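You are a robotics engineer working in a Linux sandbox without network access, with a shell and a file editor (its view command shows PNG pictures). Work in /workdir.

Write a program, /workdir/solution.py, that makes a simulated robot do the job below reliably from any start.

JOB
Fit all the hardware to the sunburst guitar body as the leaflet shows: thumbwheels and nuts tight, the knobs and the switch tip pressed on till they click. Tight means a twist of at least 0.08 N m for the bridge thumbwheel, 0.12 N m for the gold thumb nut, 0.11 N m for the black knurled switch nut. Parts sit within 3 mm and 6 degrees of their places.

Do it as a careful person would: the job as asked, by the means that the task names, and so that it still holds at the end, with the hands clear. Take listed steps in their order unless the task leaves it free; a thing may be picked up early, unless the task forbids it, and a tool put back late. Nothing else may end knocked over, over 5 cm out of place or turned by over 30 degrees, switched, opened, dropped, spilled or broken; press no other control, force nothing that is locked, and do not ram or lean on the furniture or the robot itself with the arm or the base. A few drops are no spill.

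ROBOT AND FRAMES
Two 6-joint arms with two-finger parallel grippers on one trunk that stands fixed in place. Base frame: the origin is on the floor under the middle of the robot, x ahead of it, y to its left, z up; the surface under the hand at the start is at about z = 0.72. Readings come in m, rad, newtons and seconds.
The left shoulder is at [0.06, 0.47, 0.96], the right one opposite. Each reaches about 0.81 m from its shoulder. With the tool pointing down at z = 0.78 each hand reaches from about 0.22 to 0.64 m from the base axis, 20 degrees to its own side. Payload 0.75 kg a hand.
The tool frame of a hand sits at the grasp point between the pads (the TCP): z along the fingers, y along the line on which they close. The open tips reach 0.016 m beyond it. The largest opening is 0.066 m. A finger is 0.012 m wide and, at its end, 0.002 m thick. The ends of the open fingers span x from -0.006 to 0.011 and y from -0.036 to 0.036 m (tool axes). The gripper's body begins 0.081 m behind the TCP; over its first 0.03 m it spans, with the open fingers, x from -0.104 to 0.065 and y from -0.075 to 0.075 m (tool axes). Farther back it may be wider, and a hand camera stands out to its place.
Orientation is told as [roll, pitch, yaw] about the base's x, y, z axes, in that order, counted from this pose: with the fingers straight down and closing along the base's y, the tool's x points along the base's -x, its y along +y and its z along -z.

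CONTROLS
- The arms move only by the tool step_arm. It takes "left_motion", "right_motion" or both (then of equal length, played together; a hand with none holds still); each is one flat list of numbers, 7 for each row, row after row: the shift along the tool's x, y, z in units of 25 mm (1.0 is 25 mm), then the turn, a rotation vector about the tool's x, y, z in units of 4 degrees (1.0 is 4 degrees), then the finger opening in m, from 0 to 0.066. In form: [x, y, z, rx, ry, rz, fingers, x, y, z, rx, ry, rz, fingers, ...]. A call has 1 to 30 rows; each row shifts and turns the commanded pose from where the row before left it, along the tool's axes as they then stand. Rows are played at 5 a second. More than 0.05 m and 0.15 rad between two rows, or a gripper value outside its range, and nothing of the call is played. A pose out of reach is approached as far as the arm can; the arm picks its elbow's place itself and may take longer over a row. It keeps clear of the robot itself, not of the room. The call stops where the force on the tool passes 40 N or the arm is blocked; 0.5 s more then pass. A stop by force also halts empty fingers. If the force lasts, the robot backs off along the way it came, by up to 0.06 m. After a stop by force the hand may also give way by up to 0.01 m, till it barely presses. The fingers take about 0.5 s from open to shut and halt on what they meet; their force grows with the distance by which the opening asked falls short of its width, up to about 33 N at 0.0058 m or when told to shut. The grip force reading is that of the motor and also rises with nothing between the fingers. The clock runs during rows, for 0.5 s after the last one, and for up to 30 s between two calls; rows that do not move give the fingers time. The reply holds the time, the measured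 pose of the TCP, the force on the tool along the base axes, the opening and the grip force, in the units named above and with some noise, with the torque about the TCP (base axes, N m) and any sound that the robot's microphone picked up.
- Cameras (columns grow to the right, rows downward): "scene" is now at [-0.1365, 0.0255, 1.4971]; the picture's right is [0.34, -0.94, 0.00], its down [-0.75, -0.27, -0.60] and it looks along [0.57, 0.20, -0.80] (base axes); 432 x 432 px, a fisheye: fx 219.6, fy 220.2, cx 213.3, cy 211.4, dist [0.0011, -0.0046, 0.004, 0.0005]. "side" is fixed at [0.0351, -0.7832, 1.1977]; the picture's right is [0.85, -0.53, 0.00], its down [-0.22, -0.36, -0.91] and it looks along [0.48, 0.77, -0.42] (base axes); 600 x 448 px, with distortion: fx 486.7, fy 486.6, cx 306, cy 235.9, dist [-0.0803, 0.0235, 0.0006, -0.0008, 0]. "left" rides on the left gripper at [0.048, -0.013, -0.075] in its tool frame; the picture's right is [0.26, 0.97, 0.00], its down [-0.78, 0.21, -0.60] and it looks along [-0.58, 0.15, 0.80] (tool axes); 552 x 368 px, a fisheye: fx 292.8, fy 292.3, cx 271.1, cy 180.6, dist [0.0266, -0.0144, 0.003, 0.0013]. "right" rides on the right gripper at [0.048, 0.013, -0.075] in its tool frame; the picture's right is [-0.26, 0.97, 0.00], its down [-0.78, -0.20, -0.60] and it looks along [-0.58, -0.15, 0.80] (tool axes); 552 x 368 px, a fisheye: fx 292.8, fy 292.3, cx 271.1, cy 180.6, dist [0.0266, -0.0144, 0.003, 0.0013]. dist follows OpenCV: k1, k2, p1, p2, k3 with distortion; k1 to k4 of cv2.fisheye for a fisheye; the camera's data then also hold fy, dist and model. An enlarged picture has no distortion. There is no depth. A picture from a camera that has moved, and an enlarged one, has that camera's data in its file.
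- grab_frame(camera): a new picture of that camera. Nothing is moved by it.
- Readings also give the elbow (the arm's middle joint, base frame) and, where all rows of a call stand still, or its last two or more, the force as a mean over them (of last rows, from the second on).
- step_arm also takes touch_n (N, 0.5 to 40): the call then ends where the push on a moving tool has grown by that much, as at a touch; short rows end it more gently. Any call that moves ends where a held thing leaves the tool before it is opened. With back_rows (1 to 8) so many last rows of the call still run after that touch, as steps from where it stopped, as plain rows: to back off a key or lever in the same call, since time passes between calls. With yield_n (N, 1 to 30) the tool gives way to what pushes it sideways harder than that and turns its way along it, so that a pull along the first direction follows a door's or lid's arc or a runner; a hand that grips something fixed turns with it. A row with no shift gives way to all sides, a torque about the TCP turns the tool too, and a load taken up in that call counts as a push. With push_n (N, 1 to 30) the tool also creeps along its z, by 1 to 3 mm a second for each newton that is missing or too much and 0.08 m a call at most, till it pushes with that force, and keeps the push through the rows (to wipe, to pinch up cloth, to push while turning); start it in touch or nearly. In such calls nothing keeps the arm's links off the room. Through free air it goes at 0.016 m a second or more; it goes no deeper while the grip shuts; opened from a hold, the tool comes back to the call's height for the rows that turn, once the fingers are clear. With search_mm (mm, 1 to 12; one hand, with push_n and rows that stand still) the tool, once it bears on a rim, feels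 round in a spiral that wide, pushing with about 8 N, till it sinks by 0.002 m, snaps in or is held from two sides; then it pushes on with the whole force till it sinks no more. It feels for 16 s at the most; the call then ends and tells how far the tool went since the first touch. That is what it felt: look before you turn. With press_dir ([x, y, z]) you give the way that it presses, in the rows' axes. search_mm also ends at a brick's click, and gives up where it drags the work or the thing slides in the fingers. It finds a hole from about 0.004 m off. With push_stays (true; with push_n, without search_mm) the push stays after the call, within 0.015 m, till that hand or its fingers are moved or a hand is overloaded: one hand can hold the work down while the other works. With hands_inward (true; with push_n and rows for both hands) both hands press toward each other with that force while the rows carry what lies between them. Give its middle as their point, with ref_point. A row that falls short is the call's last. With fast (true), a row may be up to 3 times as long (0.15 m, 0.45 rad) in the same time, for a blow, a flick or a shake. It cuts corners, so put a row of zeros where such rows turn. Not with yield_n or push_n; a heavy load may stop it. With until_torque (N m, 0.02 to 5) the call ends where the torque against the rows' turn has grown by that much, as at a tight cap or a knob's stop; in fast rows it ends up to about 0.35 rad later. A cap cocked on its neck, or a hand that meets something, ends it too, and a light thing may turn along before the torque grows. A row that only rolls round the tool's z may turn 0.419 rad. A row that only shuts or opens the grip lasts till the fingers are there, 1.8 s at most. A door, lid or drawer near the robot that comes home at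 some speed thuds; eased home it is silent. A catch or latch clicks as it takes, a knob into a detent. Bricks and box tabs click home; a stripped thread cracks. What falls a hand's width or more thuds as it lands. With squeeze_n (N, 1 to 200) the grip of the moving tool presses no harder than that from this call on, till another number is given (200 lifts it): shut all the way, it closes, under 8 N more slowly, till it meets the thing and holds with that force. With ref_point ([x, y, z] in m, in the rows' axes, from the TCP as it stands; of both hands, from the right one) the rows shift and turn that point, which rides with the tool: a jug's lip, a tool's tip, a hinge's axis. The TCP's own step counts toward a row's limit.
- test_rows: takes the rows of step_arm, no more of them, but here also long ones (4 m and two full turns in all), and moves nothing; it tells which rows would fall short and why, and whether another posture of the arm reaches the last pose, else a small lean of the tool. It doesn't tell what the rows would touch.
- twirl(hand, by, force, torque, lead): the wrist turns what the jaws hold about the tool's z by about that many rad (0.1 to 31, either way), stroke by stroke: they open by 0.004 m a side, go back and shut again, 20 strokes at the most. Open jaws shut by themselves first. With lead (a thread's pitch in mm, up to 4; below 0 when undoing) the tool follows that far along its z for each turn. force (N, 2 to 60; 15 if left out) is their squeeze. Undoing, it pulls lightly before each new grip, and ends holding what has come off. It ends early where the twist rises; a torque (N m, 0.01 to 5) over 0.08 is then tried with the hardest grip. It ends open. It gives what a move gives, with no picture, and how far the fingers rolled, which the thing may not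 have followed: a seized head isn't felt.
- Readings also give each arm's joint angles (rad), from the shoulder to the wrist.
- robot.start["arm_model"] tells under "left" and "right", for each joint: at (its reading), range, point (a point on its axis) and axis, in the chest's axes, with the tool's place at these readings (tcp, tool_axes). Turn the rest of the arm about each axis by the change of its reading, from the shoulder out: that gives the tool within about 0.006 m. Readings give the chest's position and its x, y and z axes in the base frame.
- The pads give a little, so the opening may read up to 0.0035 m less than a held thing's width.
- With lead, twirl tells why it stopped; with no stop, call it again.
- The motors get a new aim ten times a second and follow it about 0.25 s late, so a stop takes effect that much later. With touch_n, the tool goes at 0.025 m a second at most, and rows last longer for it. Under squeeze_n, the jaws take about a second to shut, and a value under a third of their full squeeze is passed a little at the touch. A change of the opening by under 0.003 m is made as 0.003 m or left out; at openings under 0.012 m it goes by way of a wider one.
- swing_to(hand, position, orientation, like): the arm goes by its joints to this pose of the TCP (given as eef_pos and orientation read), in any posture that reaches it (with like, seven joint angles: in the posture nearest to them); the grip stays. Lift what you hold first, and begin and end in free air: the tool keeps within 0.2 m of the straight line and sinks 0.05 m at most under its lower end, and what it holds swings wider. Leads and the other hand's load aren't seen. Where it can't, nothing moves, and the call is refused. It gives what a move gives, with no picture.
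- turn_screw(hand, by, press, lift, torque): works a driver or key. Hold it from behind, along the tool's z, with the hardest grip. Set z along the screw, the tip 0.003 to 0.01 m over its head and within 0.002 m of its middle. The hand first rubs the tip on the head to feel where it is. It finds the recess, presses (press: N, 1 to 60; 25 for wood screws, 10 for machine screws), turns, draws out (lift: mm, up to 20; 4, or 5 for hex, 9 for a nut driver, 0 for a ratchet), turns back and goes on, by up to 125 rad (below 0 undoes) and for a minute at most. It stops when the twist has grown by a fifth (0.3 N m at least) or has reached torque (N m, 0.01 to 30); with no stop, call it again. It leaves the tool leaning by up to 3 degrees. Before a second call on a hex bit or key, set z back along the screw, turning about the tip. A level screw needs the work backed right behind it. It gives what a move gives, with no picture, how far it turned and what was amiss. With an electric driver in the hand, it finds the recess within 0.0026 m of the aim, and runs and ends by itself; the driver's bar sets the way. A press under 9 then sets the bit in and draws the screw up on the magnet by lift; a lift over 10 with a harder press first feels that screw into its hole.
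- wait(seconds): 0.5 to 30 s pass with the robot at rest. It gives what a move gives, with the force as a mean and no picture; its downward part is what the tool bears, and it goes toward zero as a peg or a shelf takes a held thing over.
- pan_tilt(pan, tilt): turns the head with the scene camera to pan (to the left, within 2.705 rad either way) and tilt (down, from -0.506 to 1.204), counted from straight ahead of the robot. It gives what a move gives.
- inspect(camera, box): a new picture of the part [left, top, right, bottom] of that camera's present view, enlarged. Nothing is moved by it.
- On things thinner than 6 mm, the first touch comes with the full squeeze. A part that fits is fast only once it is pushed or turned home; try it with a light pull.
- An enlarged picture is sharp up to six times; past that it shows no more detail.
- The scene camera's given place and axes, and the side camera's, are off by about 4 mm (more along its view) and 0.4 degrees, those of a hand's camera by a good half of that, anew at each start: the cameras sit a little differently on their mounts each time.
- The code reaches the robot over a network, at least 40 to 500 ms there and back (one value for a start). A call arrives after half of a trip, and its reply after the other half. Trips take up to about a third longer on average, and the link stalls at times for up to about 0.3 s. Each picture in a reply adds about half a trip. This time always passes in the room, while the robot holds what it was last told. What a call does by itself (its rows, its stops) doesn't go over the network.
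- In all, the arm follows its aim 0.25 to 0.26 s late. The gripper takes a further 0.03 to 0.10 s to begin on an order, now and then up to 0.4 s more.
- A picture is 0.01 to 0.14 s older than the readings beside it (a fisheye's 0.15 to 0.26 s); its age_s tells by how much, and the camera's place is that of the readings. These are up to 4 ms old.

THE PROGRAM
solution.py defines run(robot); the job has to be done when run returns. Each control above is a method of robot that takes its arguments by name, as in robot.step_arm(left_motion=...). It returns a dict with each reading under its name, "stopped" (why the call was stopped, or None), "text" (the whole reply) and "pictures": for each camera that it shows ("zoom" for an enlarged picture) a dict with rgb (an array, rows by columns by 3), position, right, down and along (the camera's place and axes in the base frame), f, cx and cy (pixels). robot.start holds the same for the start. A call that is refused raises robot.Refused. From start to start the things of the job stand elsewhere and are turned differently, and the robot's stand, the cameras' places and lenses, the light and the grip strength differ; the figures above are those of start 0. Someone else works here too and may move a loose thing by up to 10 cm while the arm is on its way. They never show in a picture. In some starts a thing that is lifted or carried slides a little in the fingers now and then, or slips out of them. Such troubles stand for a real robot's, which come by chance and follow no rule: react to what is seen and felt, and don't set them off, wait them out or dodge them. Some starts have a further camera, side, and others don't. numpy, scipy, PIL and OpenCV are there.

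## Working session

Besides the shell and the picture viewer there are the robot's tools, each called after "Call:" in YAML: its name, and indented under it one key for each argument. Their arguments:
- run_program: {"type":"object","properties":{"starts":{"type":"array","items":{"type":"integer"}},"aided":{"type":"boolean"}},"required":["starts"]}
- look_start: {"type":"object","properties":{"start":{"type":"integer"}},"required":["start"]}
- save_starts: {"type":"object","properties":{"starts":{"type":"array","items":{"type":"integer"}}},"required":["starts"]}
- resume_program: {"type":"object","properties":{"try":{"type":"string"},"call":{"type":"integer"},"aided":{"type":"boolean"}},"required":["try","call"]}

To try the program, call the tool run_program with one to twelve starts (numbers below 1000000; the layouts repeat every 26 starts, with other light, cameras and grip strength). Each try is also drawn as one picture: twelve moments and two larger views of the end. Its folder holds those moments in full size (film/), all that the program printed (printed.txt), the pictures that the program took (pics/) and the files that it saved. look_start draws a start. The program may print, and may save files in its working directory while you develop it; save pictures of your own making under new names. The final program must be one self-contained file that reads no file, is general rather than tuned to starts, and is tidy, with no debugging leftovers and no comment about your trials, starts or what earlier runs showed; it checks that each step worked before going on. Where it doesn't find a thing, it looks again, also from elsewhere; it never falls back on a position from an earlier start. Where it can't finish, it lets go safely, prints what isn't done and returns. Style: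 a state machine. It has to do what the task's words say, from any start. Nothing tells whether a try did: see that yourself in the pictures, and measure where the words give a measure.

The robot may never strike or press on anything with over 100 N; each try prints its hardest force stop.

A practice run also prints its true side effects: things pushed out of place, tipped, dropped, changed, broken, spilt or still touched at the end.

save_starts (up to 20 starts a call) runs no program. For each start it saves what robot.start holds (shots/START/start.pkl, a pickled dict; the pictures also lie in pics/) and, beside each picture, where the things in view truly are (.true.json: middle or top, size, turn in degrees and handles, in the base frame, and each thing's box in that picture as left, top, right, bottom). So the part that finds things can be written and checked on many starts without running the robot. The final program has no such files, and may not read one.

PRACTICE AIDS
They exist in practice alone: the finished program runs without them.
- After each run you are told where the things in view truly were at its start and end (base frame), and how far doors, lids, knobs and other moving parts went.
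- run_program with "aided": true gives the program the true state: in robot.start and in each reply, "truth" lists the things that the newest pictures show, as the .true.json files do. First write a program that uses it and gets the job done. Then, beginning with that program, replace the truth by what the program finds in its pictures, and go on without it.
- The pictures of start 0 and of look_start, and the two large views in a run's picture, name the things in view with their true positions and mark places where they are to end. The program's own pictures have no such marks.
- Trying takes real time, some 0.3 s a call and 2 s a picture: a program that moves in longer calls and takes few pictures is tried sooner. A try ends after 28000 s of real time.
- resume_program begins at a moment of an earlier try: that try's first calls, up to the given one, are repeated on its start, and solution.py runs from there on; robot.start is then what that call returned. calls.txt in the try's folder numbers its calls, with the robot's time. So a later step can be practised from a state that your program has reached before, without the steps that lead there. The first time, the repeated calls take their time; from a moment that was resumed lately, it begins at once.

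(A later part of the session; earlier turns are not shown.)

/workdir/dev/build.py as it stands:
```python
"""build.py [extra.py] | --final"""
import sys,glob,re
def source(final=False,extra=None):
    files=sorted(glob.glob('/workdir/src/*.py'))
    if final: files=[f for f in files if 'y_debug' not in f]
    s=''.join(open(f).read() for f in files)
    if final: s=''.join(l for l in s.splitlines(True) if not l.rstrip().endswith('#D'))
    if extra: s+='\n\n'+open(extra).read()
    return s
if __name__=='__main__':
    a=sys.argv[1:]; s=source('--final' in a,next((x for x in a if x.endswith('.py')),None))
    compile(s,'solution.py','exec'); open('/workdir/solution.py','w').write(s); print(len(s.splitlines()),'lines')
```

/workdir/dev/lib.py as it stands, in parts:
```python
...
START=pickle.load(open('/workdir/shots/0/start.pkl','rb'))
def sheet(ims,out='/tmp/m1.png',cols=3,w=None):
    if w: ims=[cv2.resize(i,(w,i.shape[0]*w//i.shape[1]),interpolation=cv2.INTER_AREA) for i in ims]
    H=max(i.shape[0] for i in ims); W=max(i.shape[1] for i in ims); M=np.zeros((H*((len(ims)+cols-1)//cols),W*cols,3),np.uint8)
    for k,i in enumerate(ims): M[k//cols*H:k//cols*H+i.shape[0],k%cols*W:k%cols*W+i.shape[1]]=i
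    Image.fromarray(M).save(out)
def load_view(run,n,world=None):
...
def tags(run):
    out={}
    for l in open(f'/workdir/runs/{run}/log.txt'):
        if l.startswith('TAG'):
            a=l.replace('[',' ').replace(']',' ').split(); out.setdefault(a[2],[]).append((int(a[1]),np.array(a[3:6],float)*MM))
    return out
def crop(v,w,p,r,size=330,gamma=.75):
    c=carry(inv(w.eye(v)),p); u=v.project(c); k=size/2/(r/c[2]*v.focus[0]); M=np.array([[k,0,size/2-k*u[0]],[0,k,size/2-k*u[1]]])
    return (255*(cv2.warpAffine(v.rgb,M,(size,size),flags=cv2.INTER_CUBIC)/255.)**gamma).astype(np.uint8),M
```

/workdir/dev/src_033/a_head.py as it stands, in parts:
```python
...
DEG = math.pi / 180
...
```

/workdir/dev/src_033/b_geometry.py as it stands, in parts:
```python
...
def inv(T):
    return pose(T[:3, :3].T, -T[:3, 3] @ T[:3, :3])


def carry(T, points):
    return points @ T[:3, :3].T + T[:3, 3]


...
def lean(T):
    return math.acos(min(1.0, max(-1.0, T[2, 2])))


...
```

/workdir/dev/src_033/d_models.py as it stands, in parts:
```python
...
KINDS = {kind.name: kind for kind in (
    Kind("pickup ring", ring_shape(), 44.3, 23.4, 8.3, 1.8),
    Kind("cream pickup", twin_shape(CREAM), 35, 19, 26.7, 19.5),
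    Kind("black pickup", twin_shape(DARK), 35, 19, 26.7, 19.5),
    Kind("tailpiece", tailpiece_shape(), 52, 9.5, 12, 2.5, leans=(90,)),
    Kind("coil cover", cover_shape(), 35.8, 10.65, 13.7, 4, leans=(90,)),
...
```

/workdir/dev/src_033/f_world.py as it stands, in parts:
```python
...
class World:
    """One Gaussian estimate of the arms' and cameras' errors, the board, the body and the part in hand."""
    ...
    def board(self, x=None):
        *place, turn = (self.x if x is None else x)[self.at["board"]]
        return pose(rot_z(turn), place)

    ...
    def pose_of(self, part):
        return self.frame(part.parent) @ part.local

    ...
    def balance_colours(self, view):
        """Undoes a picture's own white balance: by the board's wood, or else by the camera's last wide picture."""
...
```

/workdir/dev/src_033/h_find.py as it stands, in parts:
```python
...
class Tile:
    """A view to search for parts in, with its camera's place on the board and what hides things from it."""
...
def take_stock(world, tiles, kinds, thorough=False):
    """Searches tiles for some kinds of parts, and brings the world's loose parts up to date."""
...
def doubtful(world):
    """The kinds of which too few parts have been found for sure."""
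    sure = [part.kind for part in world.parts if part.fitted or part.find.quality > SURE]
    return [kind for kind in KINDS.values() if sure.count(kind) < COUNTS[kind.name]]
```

```bash
cd /workdir; cat > /tmp/s1.py <<'E'
import cv2,numpy as np
f=['162/o/0482_black_knob','162/o/0492_black_knob','165/o/0424_amber_knob','165/o/0425_amber_knob','165/o/0431_amber_knob','165/o/0447_amber_knob']
ims=[]
for n in f:
    im=cv2.imread('/workdir/runs/033_start%s.jpg'%n); s=500/max(im.shape[:2]); im=cv2.resize(im,None,fx=s,fy=s,interpolation=cv2.INTER_AREA)
    c=np.zeros((500,500,3),np.uint8); c[:im.shape[0],:im.shape[1]]=im; ims.append(c)
cv2.imwrite('/tmp/a.png',np.vstack([np.hstack(ims[:3]),np.hstack(ims[3:])]))
E
python3 /tmp/s1.py; sed -n 150,268p src/f_world.py; grep -n -i "knob\|^[A-Z_, ]* = \|def colour_likeness" src/d_models.py src/c_shape.py | cut -c1-200
```

```text
            sights.append(Sight(view, self.hardware, on_body, screens, 0.3 * MM))
        lengths = np.array([sight.edges(sight.place(self.x))[3].sum() for sight in sights])
        return [sights[i] for i in np.argsort(-lengths * (1, 1, 2, 2)[:len(sights)]) if lengths[i] > 60]

    def part_sight(self, view):
        part = self.tracked
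        screens = self.screens(view, but=part)
        if part.parent != "board":
            body = self.seen_from(view, "body")
            screens.add(self.fittings.solids + self.body_solids, body, 0.3 * MM)
        place = lambda x: self.seen_from(view, part.parent, x) @ part.local @ nudge(x[self.at["part"]])
        return Sight(view, part.kind.shape, place, screens)

    def doubt(self, sight, cov):
        """By how many pixels a sight's edges may lie off where they are expected."""
        points = sight.edges(sight.place(self.x))[0]
        if len(points) < 4:
            return 0.0
        D = sight.motion(self.x, np.flatnonzero(np.diag(cov)))
        cov, worst = D @ cov @ D.T, 0.0
        for point in points[::1 + len(points) // 5]:
            across = np.cross(np.eye(3), unit(point))
            rows = across @ np.hstack([np.eye(3), np.cross(np.eye(3), point).T])
            worst = max(worst, math.sqrt(np.trace(rows @ cov @ rows.T)) / np.linalg.norm(point))
        return worst * sight.view.focus[0]

    def fit(self, sights, cov):
        """The state that lays the sights' edges on their pictures; the first one leads the search."""
        doubt = self.doubt(sights[0], cov)
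        start = search(sights[0], self.x, cov, 0.6) if doubt > 5 else None
        x, cov = refine(sights, self.x, cov, start, (12, 7, 4) if doubt > 5 else (8, 4))
        note_update(self, sights, doubt, x)  #D
        return x, cov

    def accept(self, x, cov):
        if self.tracked:
            self.tracked.local = self.tracked.local @ nudge(x[self.at["part"]])
        x[self.at["part"]] = 0
        self.x, self.cov = x, cov

    def update(self, sights):
        """Takes in those sights that are borne out; tells whether any is."""
        while sights:
            estimate = self.fit(sights, self.cov)
            good = [sight for sight in sights if sight.match >= 0.33]
            if len(good) == len(sights):
                self.accept(*estimate)
                return True
            sights = good or sights[1:]
        return False

    def follow(self, sight, jumps):
        """Takes in a sight of the tracked part, allowing for ever larger jumps until it fits well."""
        best, block = (0.0, None), self.at["part"]
        for rank, jump in enumerate(jumps):
            cov = self.cov.copy()
            cov[block, block] += self.tracked.kind.visible(jump)
            estimate = self.fit([sight], cov)
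            if sight.match - 0.05 * rank > best[0]:
                best = sight.match - 0.05 * rank, estimate
            if best[0] > 0.6:
                break
        sight.match = best[0]
        self.tracked.quality = sight.quality(best[1][0]) if best[1] else 0.0
        if best[0] > 0.36:
            self.accept(*best[1])
        return best[0] > 0.36

    def find_body(self, sight):
        """Looks for the body farther and farther from where it was; tells whether it is found."""
        block = self.at["body"]
        starts = [(0, 0, 3), (0, 0, 12)] + [(x, y, 22) for x in (0, -55, 55) for y in (0, -55, 55)]
        for x, y, doubt in starts:
            mean, cov = self.x.copy(), self.cov.copy()
            mean[block] += x * MM, y * MM, 0
            cov[block, block] += np.diag([doubt * MM, doubt * MM, 0.4 * doubt * DEG]) ** 2
            estimate = refine([sight], mean, cov, search(sight, mean, cov), (12, 7, 4))
            if sight.match > 0.5 and sight.length > 400:
                trace("BODY moved", (estimate[0] - self.x)[block] * 1e3, sight.match)  #D
                self.accept(*estimate)
                return True
        trace("BODY not found")  #D
        return False

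    def take_in(self, view, jumps=()):
        """Updates from what is fixed in a view, then, given jumps, from the tracked part.

        Tells whether that part is seen or, without jumps, whether the body is not missing.
        """
        self.balance_colours(view)
        sights = self.fixed_sights(view)
        self.update(sights)
        missed = [s for s in sights if s.shape is self.body_shape and view.fisheye and s.length > 600 and s.match < 0.4]
        borne_out = any(s.match > 0.5 and s.length > 150 for s in sights if s.shape in (self.fittings, self.hardware))
        seen = not missed or borne_out or self.find_body(missed[0])
        if jumps:
            sights.append(self.part_sight(view))
            seen = self.follow(sights[-1], jumps)
        show(sights, self.x, self.tracked.kind.name if self.tracked else "")  #D
        return seen

    def balance_colours(self, view):
        """Undoes a picture's own white balance: by the board's wood, or else by the camera's last wide picture."""
        uv = (np.indices((16, 16)).reshape(2, -1).T + 0.5) / 16 * view.size
        rays, board = view.rays(uv), self.seen_from(view, "board")
        points = rays * (board[:3, 3] @ board[:3, 2] / np.minimum(rays @ board[:3, 2], -1e-3))[:, None]
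        x, y = abs(carry(inv(board), points)[:, :2].T) / MM
        screens = self.screens(view).add(self.body_solids, self.seen_from(view, "body"), 5 * MM)
        wood = (x < BOARD_HALF[0] - 5) & (MAT_HALF[1] + 5 < y) & (y < BOARD_HALF[1] - 5) & ~screens.hide(points)
        wide = self.wide[view.camera]
        if wood.sum() > (8 if view.fisheye else 30):
            view.tint(WOOD_RGB / np.maximum(np.median(sample(view.rgb, uv[wood]), 0), 10))
        elif not view.fisheye:
            view.tint((sample(wide.smooth, wide.project(rays)).mean(0) + 1) / (sample(view.rgb, uv).mean(0) + 1))
        if view.fisheye:
            self.wide[view.camera] = view

    def finger_sight(self, view):
        return Sight(view, fingers_shape(view.gap / MM), lambda x: inv(self.lens(view.camera, x)), None, 0.15 * MM)
src/d_models.py:5:WOOD, FELT, LACQUER, DARK, CREAM, GOLD, STEEL, AMBER, WHITE, COPPER = range(10)
src/d_models.py:6:COLOURS = {WOOD: ((0.33, 0.78, 0.05), (0.2, 0.3, 0.5)), FELT: ((0.05, 0.05, -0.2), (0.2, 0.3, 0.5)),
src/d_models.py:11:WOOD_RGB = np.array([198.0, 145.0, 87.0])
src/d_models.py:14:def colour_likeness(f, colour):
src/d_models.py:15:    mean, width = COLOURS[colour]
src/d_models.py:16:    off = (f - np.float32(mean)) / np.float32(width)
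src/d_models.py:20:BOARD_HALF, MAT_HALF, BOARD_THICK, MAT_THICK = (175, 450), (165, 235), 9, 2
src/d_models.py:21:NEAR_EDGE, TABLE_HALF, LEAFLET_FOOT = 0.17, 0.225, 0.205
src/d_models.py:22:BODY_TOP, BODY_OFFSET, PEG_HEIGHT = 44.7, (0, 6), 8
src/d_models.py:23:BODY_OUTLINE = np.array([
src/d_models.py:38:CAVITIES = ((0, 46.1, 35.5, 19.45), (0, 0, 33.3, 8.1), (0, -46.1, 35.5, 19.45), (0, -106.4, 25, 30))
src/d_models.py:39:CAVITY_DEPTH = 14
src/d_models.py:40:JACK_HOLE = (-88.7, 186.3)
src/d_models.py:41:POSTS = ((-37.1, 102.0), (37.1, 102.0))
src/d_models.py:42:STUDS = ((-41.1, 149.2), (41.1, 149.2))
src/d_models.py:43:POTS = ((-88.1, 48.0), (-92.3, 118.8), (-133.5, 75.3), (-131.7, 145.9))
src/d_models.py:44:SWITCH = (86.2, -90.9)
src/d_models.py:45:ROUND = box_core(0, 0)
src/d_models.py:49:    hull = cv2.approxPolyDP(cv2.convexHull(np.float32(points)), 3.0, True)[:, 0].astype(float)
src/d_models.py:59:    shape = Shape(step=6.0)
src/d_models.py:64:    grid = np.mgrid[-160:161:32, -430:431:22].reshape(2, -1).T.astype(float)
src/d_models.py:72:    shape = Shape(step=2.5)
src/d_models.py:73:    ring = BODY_OUTLINE
src/d_models.py:75:        middle = (9 * (ring + np.roll(ring, -1, 0)) - np.roll(ring, 1, 0) - np.roll(ring, -2, 0)) / 16
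src/d_models.py:76:        ring = np.stack([ring, middle], 1).reshape(-1, 2)
src/d_models.py:77:    along = np.roll(ring, -1, 0) - np.roll(ring, 1, 0)
src/d_models.py:83:    grid = np.mgrid[-160:161:20, -240:221:20].reshape(2, -1).T.astype(float)
src/d_models.py:84:    grid = grid[(depth_in_body(grid) > 22) & ((abs(grid[:, 0]) > 40) | (grid[:, 1] > 70))]
src/d_models.py:90:    shape = Shape()
src/d_models.py:99:    relief = np.full((600, 600), -2 * BODY_TOP, np.float32)
src/d_models.py:108:    shape = Shape(step=1.0)
src/d_models.py:125:    shape = Shape(0.8)
src/d_models.py:132:    shape = Shape(0.8)
src/d_models.py:140:    shape = Shape(0.7)
src/d_models.py:145:def knob_shape(colour):
src/d_models.py:146:    shape = Shape(1.0)
src/d_models.py:156:    shape = Shape(1.0)
src/d_models.py:165:    shape = Shape(1.4)
src/d_models.py:175:    shape = Shape(1.6)
src/d_models.py:183:    shape = Shape(1.6)
src/d_models.py:196:    shape = Shape(1.8)
src/d_models.py:206:    shape = Shape(1.5)
src/d_models.py:216:    shape = Shape(1.5)
src/d_models.py:222:FINGER = ((16.0, -1.8, 8.2, -0.07, 1.6), (-24.0, -16.0, 16.0, 3.9, 19.7), (-42.0, -23.0, 30.0, 5.7, 27.0))
src/d_models.py:228:    shape = Shape(step=1.0)
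src/d_models.py:230:        tip, root, base = ((np.array([(low, inner, z), (high, inner, z), (high, outer, z), (low, outer, z)])
src/d_models.py:233:            normals = unit(np.cross(np.roll(near, -1, 0) - near, near - far)) * side
src/d_models.py:254:        bounds = Shape()
src/d_models.py:257:        rim = polygon_core(half_x, 12) if self.round else box_core(half_x, half_y)
src/d_models.py:259:        edges = shape.edges[::2]
src/d_models.py:260:        a, b, rounded = edges[:, 6:9], edges[:, 9:12], edges[:, 12:13]
src/d_models.py:261:        skin = [edges[:, :3] + rounded * out for out in (a, b, unit(a + b))]
src/d_models.py:266:        keep = np.r_[np.ones(5), not self.round]
src/d_models.py:271:        odds = 0.12 * math.log(1.3 * self.half[0] * 2 / self.height) if self.round else 0.06
src/d_models.py:275:KINDS = {kind.name: kind for kind in (
src/d_models.py:284:    Kind("black knob", knob_shape(DARK), 11.9, 11.9, 15.2, 3, leans=(90, 180)),
src/d_models.py:285:    Kind("amber knob", knob_shape(AMBER), 11.9, 11.9, 15.2, 3, leans=(90, 180)),
src/d_models.py:291:COUNTS = {name: 1 + (name in ("pickup ring", "black knob", "amber knob", "thumb nut", "thumbwheel")) for name in KINDS}
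src/c_shape.py:6:    half = np.maximum((half_x, half_y), 0.001)
src/c_shape.py:11:    a = turn + np.arange(sides) * 2 * math.pi / sides
src/c_shape.py:16:    side = unit(np.roll(core, -1, 0) - core)
src/c_shape.py:22:    normals, rows = side_normals(core), []
src/c_shape.py:24:        first = math.atan2(before[1], before[0])
src/c_shape.py:25:        sweep = wrap(math.atan2(normal[1], normal[0]) - first)
src/c_shape.py:27:            count = max(round(corner * sweep / step), round(sweep / 0.4), 1)
src/c_shape.py:29:                n = np.array([math.cos(angle), math.sin(angle)])
src/c_shape.py:31:        length = np.linalg.norm(b - a)
src/c_shape.py:32:        count = round(length / step)
src/c_shape.py:52:        rows = np.zeros((len(points), 17))
src/c_shape.py:58:        start, end = np.array(start, float), np.array(end, float)
src/c_shape.py:59:        length = np.linalg.norm(end - start)
src/c_shape.py:60:        count = max(1, round(length / self.step))
src/c_shape.py:61:        points = start + (end - start) * (np.arange(count)[:, None] + 0.5) / count
src/c_shape.py:67:        out = np.c_[path[:, 2:4], np.zeros(len(path))]
src/c_shape.py:68:        points = np.c_[path[:, :2], np.full(len(path), z - facing * radius)] - radius * out
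src/c_shape.py:79:        normals = side_normals(core)
src/c_shape.py:81:            normals = polygon_core(1, 16 if corner > 4 else 8)
src/c_shape.py:82:        reach = (core @ normals.T).max(0) + corner * math.cos(math.pi / len(normals))
src/c_shape.py:83:        planes = np.vstack([np.c_[normals, np.zeros(len(normals)), reach], (0, 0, 1, high), (0, 0, -1, -low)])
src/c_shape.py:87:        rows = np.zeros((len(points), 8))
src/c_shape.py:93:        pitch = 1.6 * self.step
src/c_shape.py:94:        low, high = core.min(0) - corner, core.max(0) + corner
src/c_shape.py:95:        count = np.maximum(np.round((high - low) / pitch), 1)
src/c_shape.py:96:        cell = (high - low) / count
src/c_shape.py:97:        grid = low + (np.indices(count.astype(int)).reshape(2, -1).T + 0.5) * cell
src/c_shape.py:98:        keep = self.covers(core, corner, grid)
src/c_shape.py:105:        normals = np.vstack([side_normals(core), polygon_core(1, 16)])
src/c_shape.py:114:        path, shoulder = outline(core, corner, self.step), high - rounding - chamfer
src/c_shape.py:117:                bevel = outline(core, size, self.step)
src/c_shape.py:118:                out = np.c_[bevel[:, 2:4], np.zeros(len(bevel))]
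src/c_shape.py:123:        upper = len(self.edges)
src/c_shape.py:126:        normals = np.c_[side_normals(core), np.zeros(len(core))]
src/c_shape.py:135:            path = outline(core, corner, 1.6 * self.step)
src/c_shape.py:136:            count = max(1, round((high - low) / (1.6 * self.step)))
src/c_shape.py:151:        edges, patches, solids = other.edges[::2].copy(), other.patches[::2].copy(), Solids().add(other.solids, T)
src/c_shape.py:168:            normals = planes[:, :3] @ T[:3, :3].T
src/c_shape.py:174:        both = Solids()
src/c_shape.py:189:        planes = self.planes.astype(np.float32)
src/c_shape.py:190:        along = points.astype(np.float32) @ planes[:, :3].T
src/c_shape.py:191:        cut = planes[:, 3] / np.where(along == 0, 1e-12, along)
src/c_shape.py:192:        enter = np.maximum.reduceat(np.where(along < 0, cut, 0), self.starts, 1)
src/c_shape.py:193:        leave = np.minimum.reduceat(np.where(along >= 0, cut, 1), self.starts, 1)
```

View /tmp/a.png

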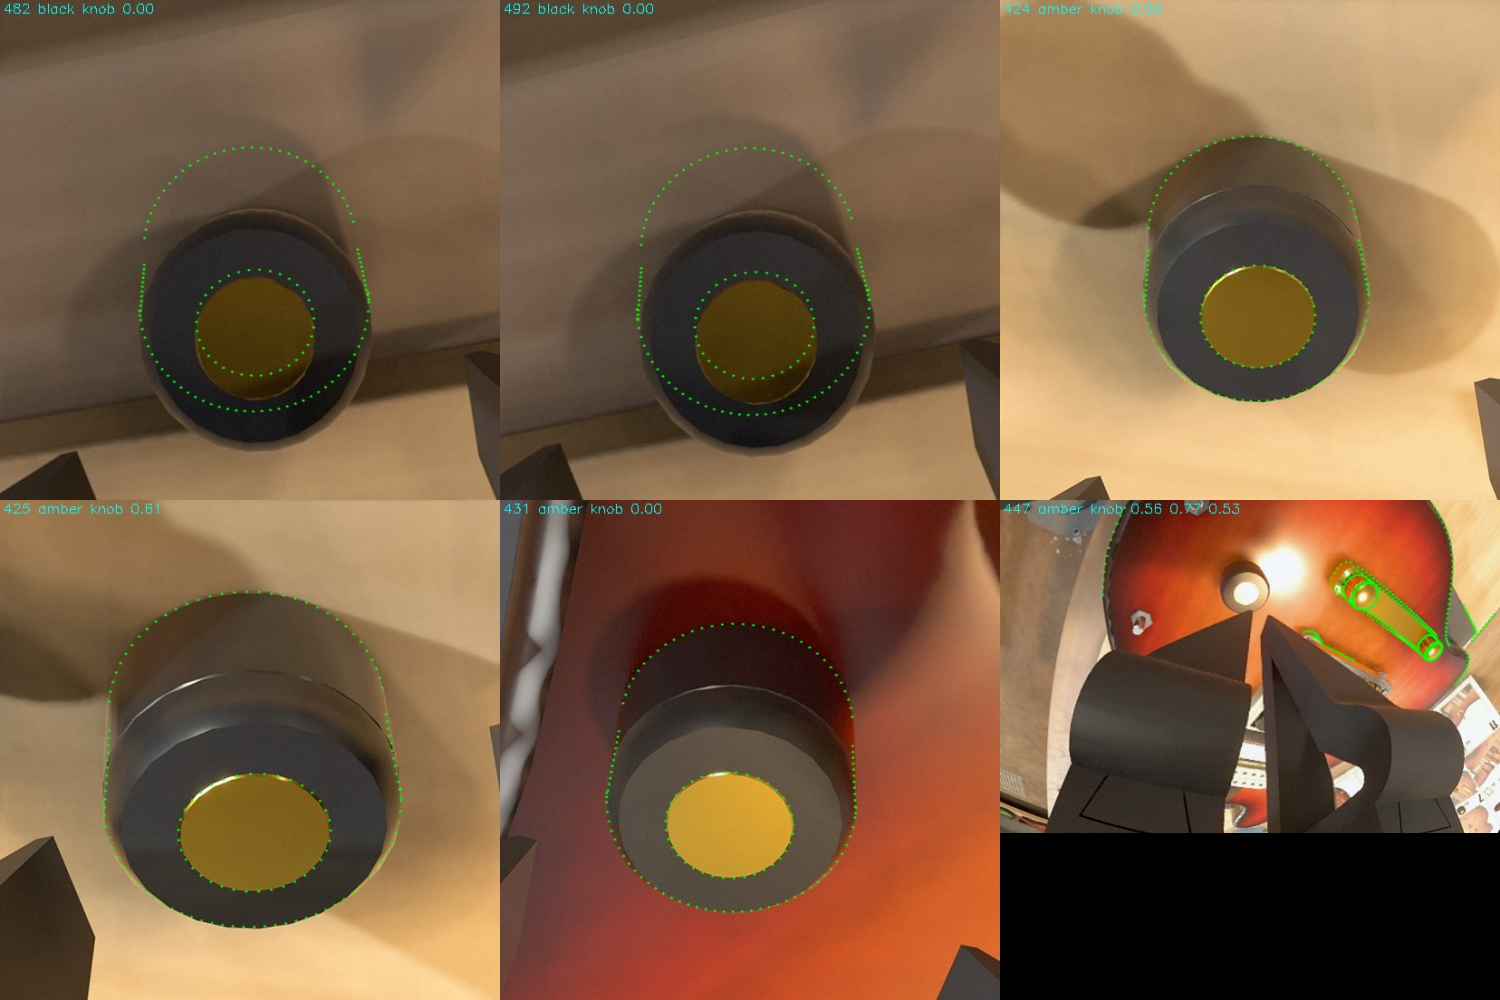

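```bash
cd /workdir; cat dev/det.py; sed -n 1,18p src/d_models.py; sed -n 143,174p src/d_models.py; sed -n 238,299p src/d_models.py; grep -n -A16 "def support\|def settled" src/f_world.py; grep "^TAG" runs/033_start165/log.txt | head -16; grep -n "^STOCK" runs/033_start165/log.txt | head -4 | cut -c1-60
```

```text
exec(open('/workdir/dev/lib.py').read())
exec(open('/workdir/dev/exp.py').read().split('def setup')[0])
import json,time,collections
from multiprocessing import Pool
def truth(run):
    T={}
    for f in glob.glob('/workdir/shots/%s/pics/*true.json'%(int(run.split('start')[1])%26)):
        for t in json.load(open(f))['things']: T[tuple(t['centre'])]=t
    return list(T.values())
def one(run):
    t0=time.time(); tiles=[]; w=World(START); ims=[]
    for n,p in tags(run)['tile'][:8]:
        x=load_view(run,n+1)[1].x; v,w=load_view(run,n,w); w.x=x; w.parts=[]; w.balance_colours(v); tiles.append(Tile(w,v))
    take_stock(w,tiles,list(KINDS.values())); t1=time.time()-t0; dd=doubtful(w); take_stock(w,tiles,dd,True); dt=time.time()-t0
    T=truth(run); W=np.array([t['centre'] for t in T if 'washer' in t['name']][0]); B=np.r_[W[:2]+(.088,.2756),.729]; msg=[]
    for t in T:
        k=NAMES[t['name']]; c=[(np.linalg.norm((e:=(carry(f.local,f.kind.middle)+B-t['centre'])*1e3)[:2]),e,f) for f in w.parts if f.kind.name==k]
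        d,e,f=min(c,key=lambda a:a[0]) if c else (99,0,None)
        if d>5.5 or abs(e[2])>3 or abs(lean(f.local)/DEG-t['tilt'])>10: msg.append('%s %s %s/%s q%s;'%(k,np.round(e) if f else '-',f and round(lean(f.local)/DEG),t['tilt'],f and round(f.find.quality,2)))
    good=[(p.kind.name,p.find.quality,p.find.views) for p in w.parts]; bad=[]
    for f in w.finds:
        if not any(p.kind is f.kind and f.overlaps(Solids().add([p.kind.hull],p.find.pose)) for p in w.parts):
            bad.append((f.kind.name,f.quality,not any(f.overlaps(Solids().add([p.kind.hull],p.find.pose)) for p in w.parts)))
    for p in w.parts:
        f=p.find
        if f.kind.name in ('switch tip',) or lean(f.pose)>.2 or f.quality<.6:
            s=f.sights[int(np.argmax(f.fits))]; v=s.view; S=s.place(f.x); c=carry(S,f.kind.middle); u=v.project(c); k=65/(max(.022,f.kind.radius*1.2)/c[2]*v.focus[0]); M=np.array([[k,0,65-k*u[0]],[0,k,65-k*u[1]]]); im=cv2.warpAffine(v.rgb,M,(130,130),flags=cv2.INTER_CUBIC)
            for u in s.edges(S)[1][::2]: cv2.circle(im,tuple(int(c) for c in M@np.r_[u,1]),0,(0,255,0),-1)
            cv2.putText(im,'%s %.2f %d %.1f'%(run[9:],f.quality,lean(f.pose)/DEG,f.views),(2,10),0,.4,(255,255,255)); cv2.putText(im,f.kind.name,(2,125),0,.4,(255,255,255)); ims.append(im)
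    print(run,len(w.parts),'%.0f %.0f s'%(t1,dt),len(dd),len(w.finds),*msg,flush=True); return good,bad,ims,[(p.kind.name,p.local) for p in w.parts]
if __name__=='__main__':
    np.set_printoptions(precision=2)
    runs=sorted(r for r in os.listdir('runs') if r.startswith(sys.argv[1])); R=Pool(2).map(one,runs,1)
    good=sum((r[0] for r in R),[]); bad=sum((r[1] for r in R),[])
    for k in KINDS: print(k.ljust(13),'good',np.percentile([g[1] for g in good if g[0]==k],[0,20,50]),'bad any %.2f free %.2f'%(max([b[1] for b in bad if b[0]==k]+[0]),max([b[1] for b in bad if b[0]==k and b[2]]+[0])))
    sheet(sum((r[2] for r in R),[]),cols=12); pickle.dump({run:r[3] for run,r in zip(runs,R)},open('/tmp/sel%s.pkl'%sys.argv[1],'wb'))


# ---------------------------------------------------------------- models (mm)

WOOD, FELT, LACQUER, DARK, CREAM, GOLD, STEEL, AMBER, WHITE, COPPER = range(10)
COLOURS = {WOOD: ((0.33, 0.78, 0.05), (0.2, 0.3, 0.5)), FELT: ((0.05, 0.05, -0.2), (0.2, 0.3, 0.5)),
           LACQUER: ((1.25, 0.8, -0.1), (0.45, 0.7, 0.5)), DARK: ((0.15, 0.3, -0.23), (0.15, 0.27, 0.17)),
           CREAM: ((0.11, 0.47, 0.18), (0.11, 0.17, 0.11)), GOLD: ((0.55, 1.55, -0.1), (0.25, 0.42, 0.25)),
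           STEEL: ((0.16, 0.36, 0.0), (0.15, 0.28, 0.3)), AMBER: ((0.66, 1.45, -0.03), (0.17, 0.33, 0.15)),
           WHITE: ((0.06, 0.21, 0.21), (0.11, 0.17, 0.11)), COPPER: ((0.68, 0.86, -0.14), (0.2, 0.28, 0.18))}
WOOD_RGB = np.array([198.0, 145.0, 87.0])


def colour_likeness(f, colour):
    mean, width = COLOURS[colour]
    off = (f - np.float32(mean)) / np.float32(width)
    return np.exp(-0.5 * dot(off, off)) - 0.3



def knob_shape(colour):
    shape = Shape(1.0)
    shape.cylinder(11.9, 0, 15.2, colour, colour, rounding=2.9, hole=(ROUND, 6))
    shape.circle(6, 15.3)
    shape.circle(3.2, 0, facing=-1)
    shape.paint_level(ROUND, 6, 15.3, GOLD)
    shape.paint_level(ROUND, 11.9, 0, colour, facing=-1)
    return shape


def jack_shape():
    shape = Shape(1.0)
    shape.cylinder(7, 0, 18, STEEL)
    shape.cylinder(11, 18, 20, None, STEEL)
    shape.cylinder(7.5, 20, 28, STEEL, STEEL, foot=False)
    shape.circle(3.1, 28.2)
    return shape


def bridge_shape():
    shape = Shape(1.4)
    shape.block(45, 7, 5.2, 0.9, 10.2, None, STEEL, chamfer=0.8, mirror=True)
    for end in (-1, 1):
        shape.circle(2.4, 10.2, (end * 37, 0))
    for i in range(6):
        shape.block(3.8, 2.35, 0.5, 10.2, 14, GOLD, GOLD, ((i - 2.5) * 10.4, 0), rounding=0.5, foot=False)
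    return shape


def tailpiece_shape():
                shape.line(tip[i], tip[(i + 1) % 4], normals[i], UP, contrast=(0, 0, 1))
    return shape


class Kind:
    """A kind of part: its size, where the fingers take it, and the leans (degrees) in which it can lie."""

    def __init__(self, name, shape, half_x, half_y, height, grip_low, grip_width=None, leans=()):
        self.name, self.shape, self.leans = name, shape, np.array((0, *leans)) * DEG
        self.round, self.slender = half_x == half_y, height > 3 * half_x
        self.reversible = self.round and height < half_x
        self.half, self.height = np.array([half_x, half_y]) * MM, height * MM
        self.grip_low, self.grip_width = grip_low * MM, (grip_width or 2 * half_y) * MM
        self.middle = np.array([0, 0, self.height / 2])
        self.over = turned_about(np.eye(4), self.middle, np.array([math.pi, 0, 0]))
        self.radius = math.hypot(half_x, height / 2) * MM
        bounds = Shape()
        bounds.solid(*((ROUND, half_x + 0.1) if self.round else (box_core(half_x, half_y), 0)), 0, height)
        self.hull = bounds.solids[0]
        rim = polygon_core(half_x, 12) if self.round else box_core(half_x, half_y)
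        self.corners = np.vstack([np.c_[rim, np.full(len(rim), z)] for z in (0, height)]) * MM
        edges = shape.edges[::2]
        a, b, rounded = edges[:, 6:9], edges[:, 9:12], edges[:, 12:13]
        skin = [edges[:, :3] + rounded * out for out in (a, b, unit(a + b))]
        self.skin = np.unique(np.vstack([*skin, np.zeros(3)]).round(4), axis=0)

    def visible(self, cov):
        """A covariance of the part's pose without the spin, if that does not show."""
        keep = np.r_[np.ones(5), not self.round]
        return cov * np.outer(keep, keep)

    def unusual(self, leaning):
        """A handicap for a lean: the slenderer a part, the likelier it lies on its side."""
        odds = 0.12 * math.log(1.3 * self.half[0] * 2 / self.height) if self.round else 0.06
        return max(0.0, odds if leaning > 0.8 else 0.05 if leaning > 0.2 else -3 * odds)


KINDS = {kind.name: kind for kind in (
    Kind("pickup ring", ring_shape(), 44.3, 23.4, 8.3, 1.8),
    Kind("cream pickup", twin_shape(CREAM), 35, 19, 26.7, 19.5),
    Kind("black pickup", twin_shape(DARK), 35, 19, 26.7, 19.5),
    Kind("tailpiece", tailpiece_shape(), 52, 9.5, 12, 2.5, leans=(90,)),
    Kind("coil cover", cover_shape(), 35.8, 10.65, 13.7, 4, leans=(90,)),
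    Kind("copper coil", coil_shape(), 33, 7.8, 26, 18, leans=(90,)),
    Kind("bridge", bridge_shape(), 45, 7, 14, 2, leans=(90,)),
    Kind("washer", ring_nut_shape(17, 1.6, 5.9, CREAM), 17, 17, 1.6, 0.3),
    Kind("black knob", knob_shape(DARK), 11.9, 11.9, 15.2, 3, leans=(90, 180)),
    Kind("amber knob", knob_shape(AMBER), 11.9, 11.9, 15.2, 3, leans=(90, 180)),
    Kind("jack", jack_shape(), 11, 11, 28, 21.2, 15, leans=(77.5, 180)),
    Kind("thumb nut", cap_nut_shape(), 7.9, 7.9, 12, 2, leans=(90, 180)),
    Kind("switch nut", ring_nut_shape(8.15, 6, 5.8, DARK), 8.15, 8.15, 6, 1.3, leans=(90,)),
    Kind("thumbwheel", ring_nut_shape(9.05, 6.1, 2.8, STEEL), 9.05, 9.05, 6.1, 1.3, leans=(90,)),
    Kind("switch tip", tip_shape(), 5, 5, 17, 3, leans=(90,)))}
COUNTS = {name: 1 + (name in ("pickup ring", "black knob", "amber knob", "thumb nut", "thumbwheel")) for name in KINDS}


class Part:
    """A piece of hardware. Its pose is kept in the frame of what bears it: board, body or a hand."""

    def __init__(self, kind, parent, local, find):
        self.kind, self.parent, self.local, self.find = kind, parent, local, find
        self.fitted, self.quality = False, 0.0
42:    def support(self, points, margin=0):
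43-        """The height of table, board, mat or body under points, each grown sideways by a margin (mm)."""
44-        board, body = self.board(), self.body()
45-        flat = abs(carry(inv(board), points)[:, :2]) / MM - margin
46-        level = np.select([(flat < MAT_HALF).all(1), (flat < BOARD_HALF).all(1)], [MAT_THICK, 0], -BOARD_THICK)
47-        cell = np.clip(carry(inv(body), points)[:, :2] / MM + 300.5, 0, 599).astype(int)
48-        return np.maximum(board[2, 3] + level * MM, body[2, 3] + body_relief(max(margin, 0))[cell[:, 1], cell[:, 0]])
49-
50:    def settled(self, kind, T):
51-        """A part's pose, raised or lowered until it touches what lies under it."""
52-        points = carry(T, kind.skin)
53-        return shift(z=(self.support(points) - points[:, 2]).max()) @ T
54-
55-    def offsets(self, side, x=None):
56-        x = self.x if x is None else x
57-        return x[self.at[side, "offset"]] + x[self.at[side, "play"]]
58-
59-    def tool(self, side, joints, x=None):
60-        """The true pose of a hand for the joint angles that it reads."""
61-        return self.chain[side].forward(joints + self.offsets(side, x))
62-
63-    def lens(self, side, x=None):
64-        """The true pose of a hand's camera in its tool frame."""
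65-        return self.mount[side] @ nudge((self.x if x is None else x)[self.at[side, "mount"]])
66-
TAG 16 tile [ 691.9 -367.6  730.9]
TAG 18 tile [ 602.1 -408.2  730.9]
TAG 20 tile [ 511.9 -368.7  730.9]
TAG 22 tile [ 422.1 -409.2  730.9]
TAG 24 tile [687.9 312.3 730.9]
TAG 26 tile [597.7 351.8 730.9]
TAG 28 tile [507.9 311.3 730.9]
TAG 30 tile [417.7 350.8 730.9]
TAG 472 tile [486.2 102.4 772.9]
TAG 474 tile [426.2 102.4 772.9]
TAG 476 tile [423.8 -26.4 730.2]
TAG 478 tile [553.8 -25.4 772.9]
TAG 480 tile [422.4 153.6 772.9]
TAG 482 tile [552.4 154.6 772.9]
TAG 484 tile [683.8 -24.4 730.2]
TAG 486 tile [682.4 155.6 772.9]
110:STOCK 20 switch tip boa [-186 -362   -4] 89 q0.81; black
2734:STOCK 19 switch tip boa [-186 -362   -4] 89 q0.81; swit
2767:STOCK 19 switch tip boa [-186 -362   -4] 89 q0.81; swit
2802:STOCK 19 switch tip boa [-186 -362   -4] 89 q0.81; swit
```

```bash
cd /workdir; cat > /tmp/r1.py <<'E'
exec(open('/workdir/dev/lib.py').read())
run=sys.argv[1]
tiles=[]; w=World(START)
for n,p in tags(run)['tile'][:8]:
    x=load_view(run,n+1)[1].x; v,w=load_view(run,n,w); w.x=x; w.parts=[]; w.balance_colours(v); tiles.append(Tile(w,v))
def rep():
    for f in w.finds:
        if 'knob' in f.kind.name and f.quality>.3: print(f.kind.name,(inv(w.board())@f.pose)[:3,3]*1e3,round(lean(f.pose)/DEG),'q%.2f'%f.quality,np.round(getattr(f,'fits',[]),2).tolist(),'*' if any(p.find is f for p in w.parts) else '')
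take_stock(w,tiles,list(KINDS.values())); rep(); dd=doubtful(w); print([k.name for k in dd]); take_stock(w,tiles,dd,True); rep()
ims=[]
for p in w.parts:
    if 'knob' in p.kind.name:
        for s in p.find.sights[:3]:
            im=crop(s.view,w,carry(w.pose_of(p),p.kind.middle),.025,200)[0]; cv2.putText(im,p.kind.name,(2,12),0,.45,(255,255,255)); ims.append(im)
sheet(ims,'/tmp/%s.png'%run,6)
E
python3 /tmp/r1.py 033_start165 > /tmp/o1 & python3 /tmp/r1.py 033_start162 > /tmp/o2; wait; cat /tmp/o1; echo; cat /tmp/o2
```

```text
black knob [  23.2 -373.8   -0. ] 0 q0.66 [0.6, 0.54, 0.89, 0.83] 
black knob [ -79.1 -342.4    0. ] 1 q0.60 [0.87, 0.54, 0.49] 
black knob [  23.2 -373.8   -0. ] 0 q0.66 [0.6, 0.55, 0.89, 0.8] 
black knob [-139.9 -418.9   -0.1] 0 q0.81 [0.95, 0.87] *
black knob [  23.2 -373.9   -0. ] 1 q0.66 [0.6, 0.55, 0.88, 0.82] 
black knob [-135.4 -345.1   -0.1] 2 q0.77 [0.82, 0.89] *
black knob [ -79.2 -342.4    0. ] 1 q0.60 [0.86, 0.54, 0.49] 
black knob [ -79.2 -342.4    0. ] 1 q0.60 [0.86, 0.55, 0.49] 
amber knob [  23.2 -373.8   -0. ] 0 q0.58 [0.56, 0.5, 0.74, 0.69] *
amber knob [ -79.1 -342.4    0. ] 1 q0.83 [1.26, 0.82, 0.59] *
amber knob [  23.2 -373.8   -0. ] 0 q0.58 [0.56, 0.51, 0.74, 0.67] 
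amber knob [  23.2 -373.9   -0. ] 1 q0.58 [0.56, 0.51, 0.73, 0.68] 
[]
amber knob [ -79.2 -342.3    0. ] 1 q0.82 [1.25, 0.83, 0.58] *
black knob [-140.  -419.    -0.3] 0 q0.82 [0.96, 0.87] *
black knob [-135.5 -345.2   -0.2] 2 q0.77 [0.83, 0.89] *
amber knob [  23.1 -373.8   -0.1] 1 q0.58 [0.56, 0.51, 0.73, 0.66] *

black knob [  58.3 -268.8   -0.1] 1 q0.65 [0.68, 0.71, 0.68] 
black knob [  58.2 -268.8   -0.1] 1 q0.65 [0.68, 0.71, 0.69] 
black knob [-139.2 -418.6   -0.2] 0 q0.71 [0.77, 0.79] *
black knob [-122.1 -333.6   -0.2] 1 q0.55 [0.74, 0.44] 
black knob [  58.1 -268.8   -0.1] 1 q0.65 [0.68, 0.7, 0.68] 
black knob [-139.1 -418.6   -0.2] 0 q0.71 [0.77, 0.79] 
black knob [-122.  -333.6   -0.2] 1 q0.55 [0.74, 0.45] 
black knob [-187.8 -380.2   -9. ] 2 q0.47 [0.52] *
amber knob [  58.3 -268.8   -0.1] 1 q0.90 [0.92, 1.04, 0.97] *
amber knob [-122.1 -333.6   -0.2] 1 q0.82 [1.05, 0.78] *
amber knob [-139.2 -418.6   -0.2] 0 q0.56 [0.6, 0.59] 
amber knob [-139.1 -418.6   -0.2] 0 q0.56 [0.6, 0.59] 
amber knob [-187.8 -380.    -9. ] 1 q0.34 [0.34] 
['black knob']
amber knob [  58.2 -268.7   -0.1] 1 q0.90 [0.92, 1.04, 0.97] *
amber knob [-122.1 -333.6   -0.4] 1 q0.83 [1.07, 0.78] *
black knob [-139.2 -418.6   -0.4] 0 q0.71 [0.77, 0.79] 
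black knob [-187.9 -380.1   -9. ] 2 q0.47 [0.51] 
black knob [-139.3 -418.6   -0.1] 1 q0.71 [0.76, 0.79] 
black knob [-139.1 -418.6   -0.1] 0 q0.71 [0.77, 0.8] *
black knob [-187.8 -380.2   -8.6] 3 q0.49 [0.54] *
black knob [-186.1 -379.3    6.4] 179 q0.33 [0.38] 
black knob [-186.1 -379.3    6.4] 178 q0.34 [0.4] 
black knob [-186.1 -379.3    6.4] 178 q0.32 [0.37] 
```

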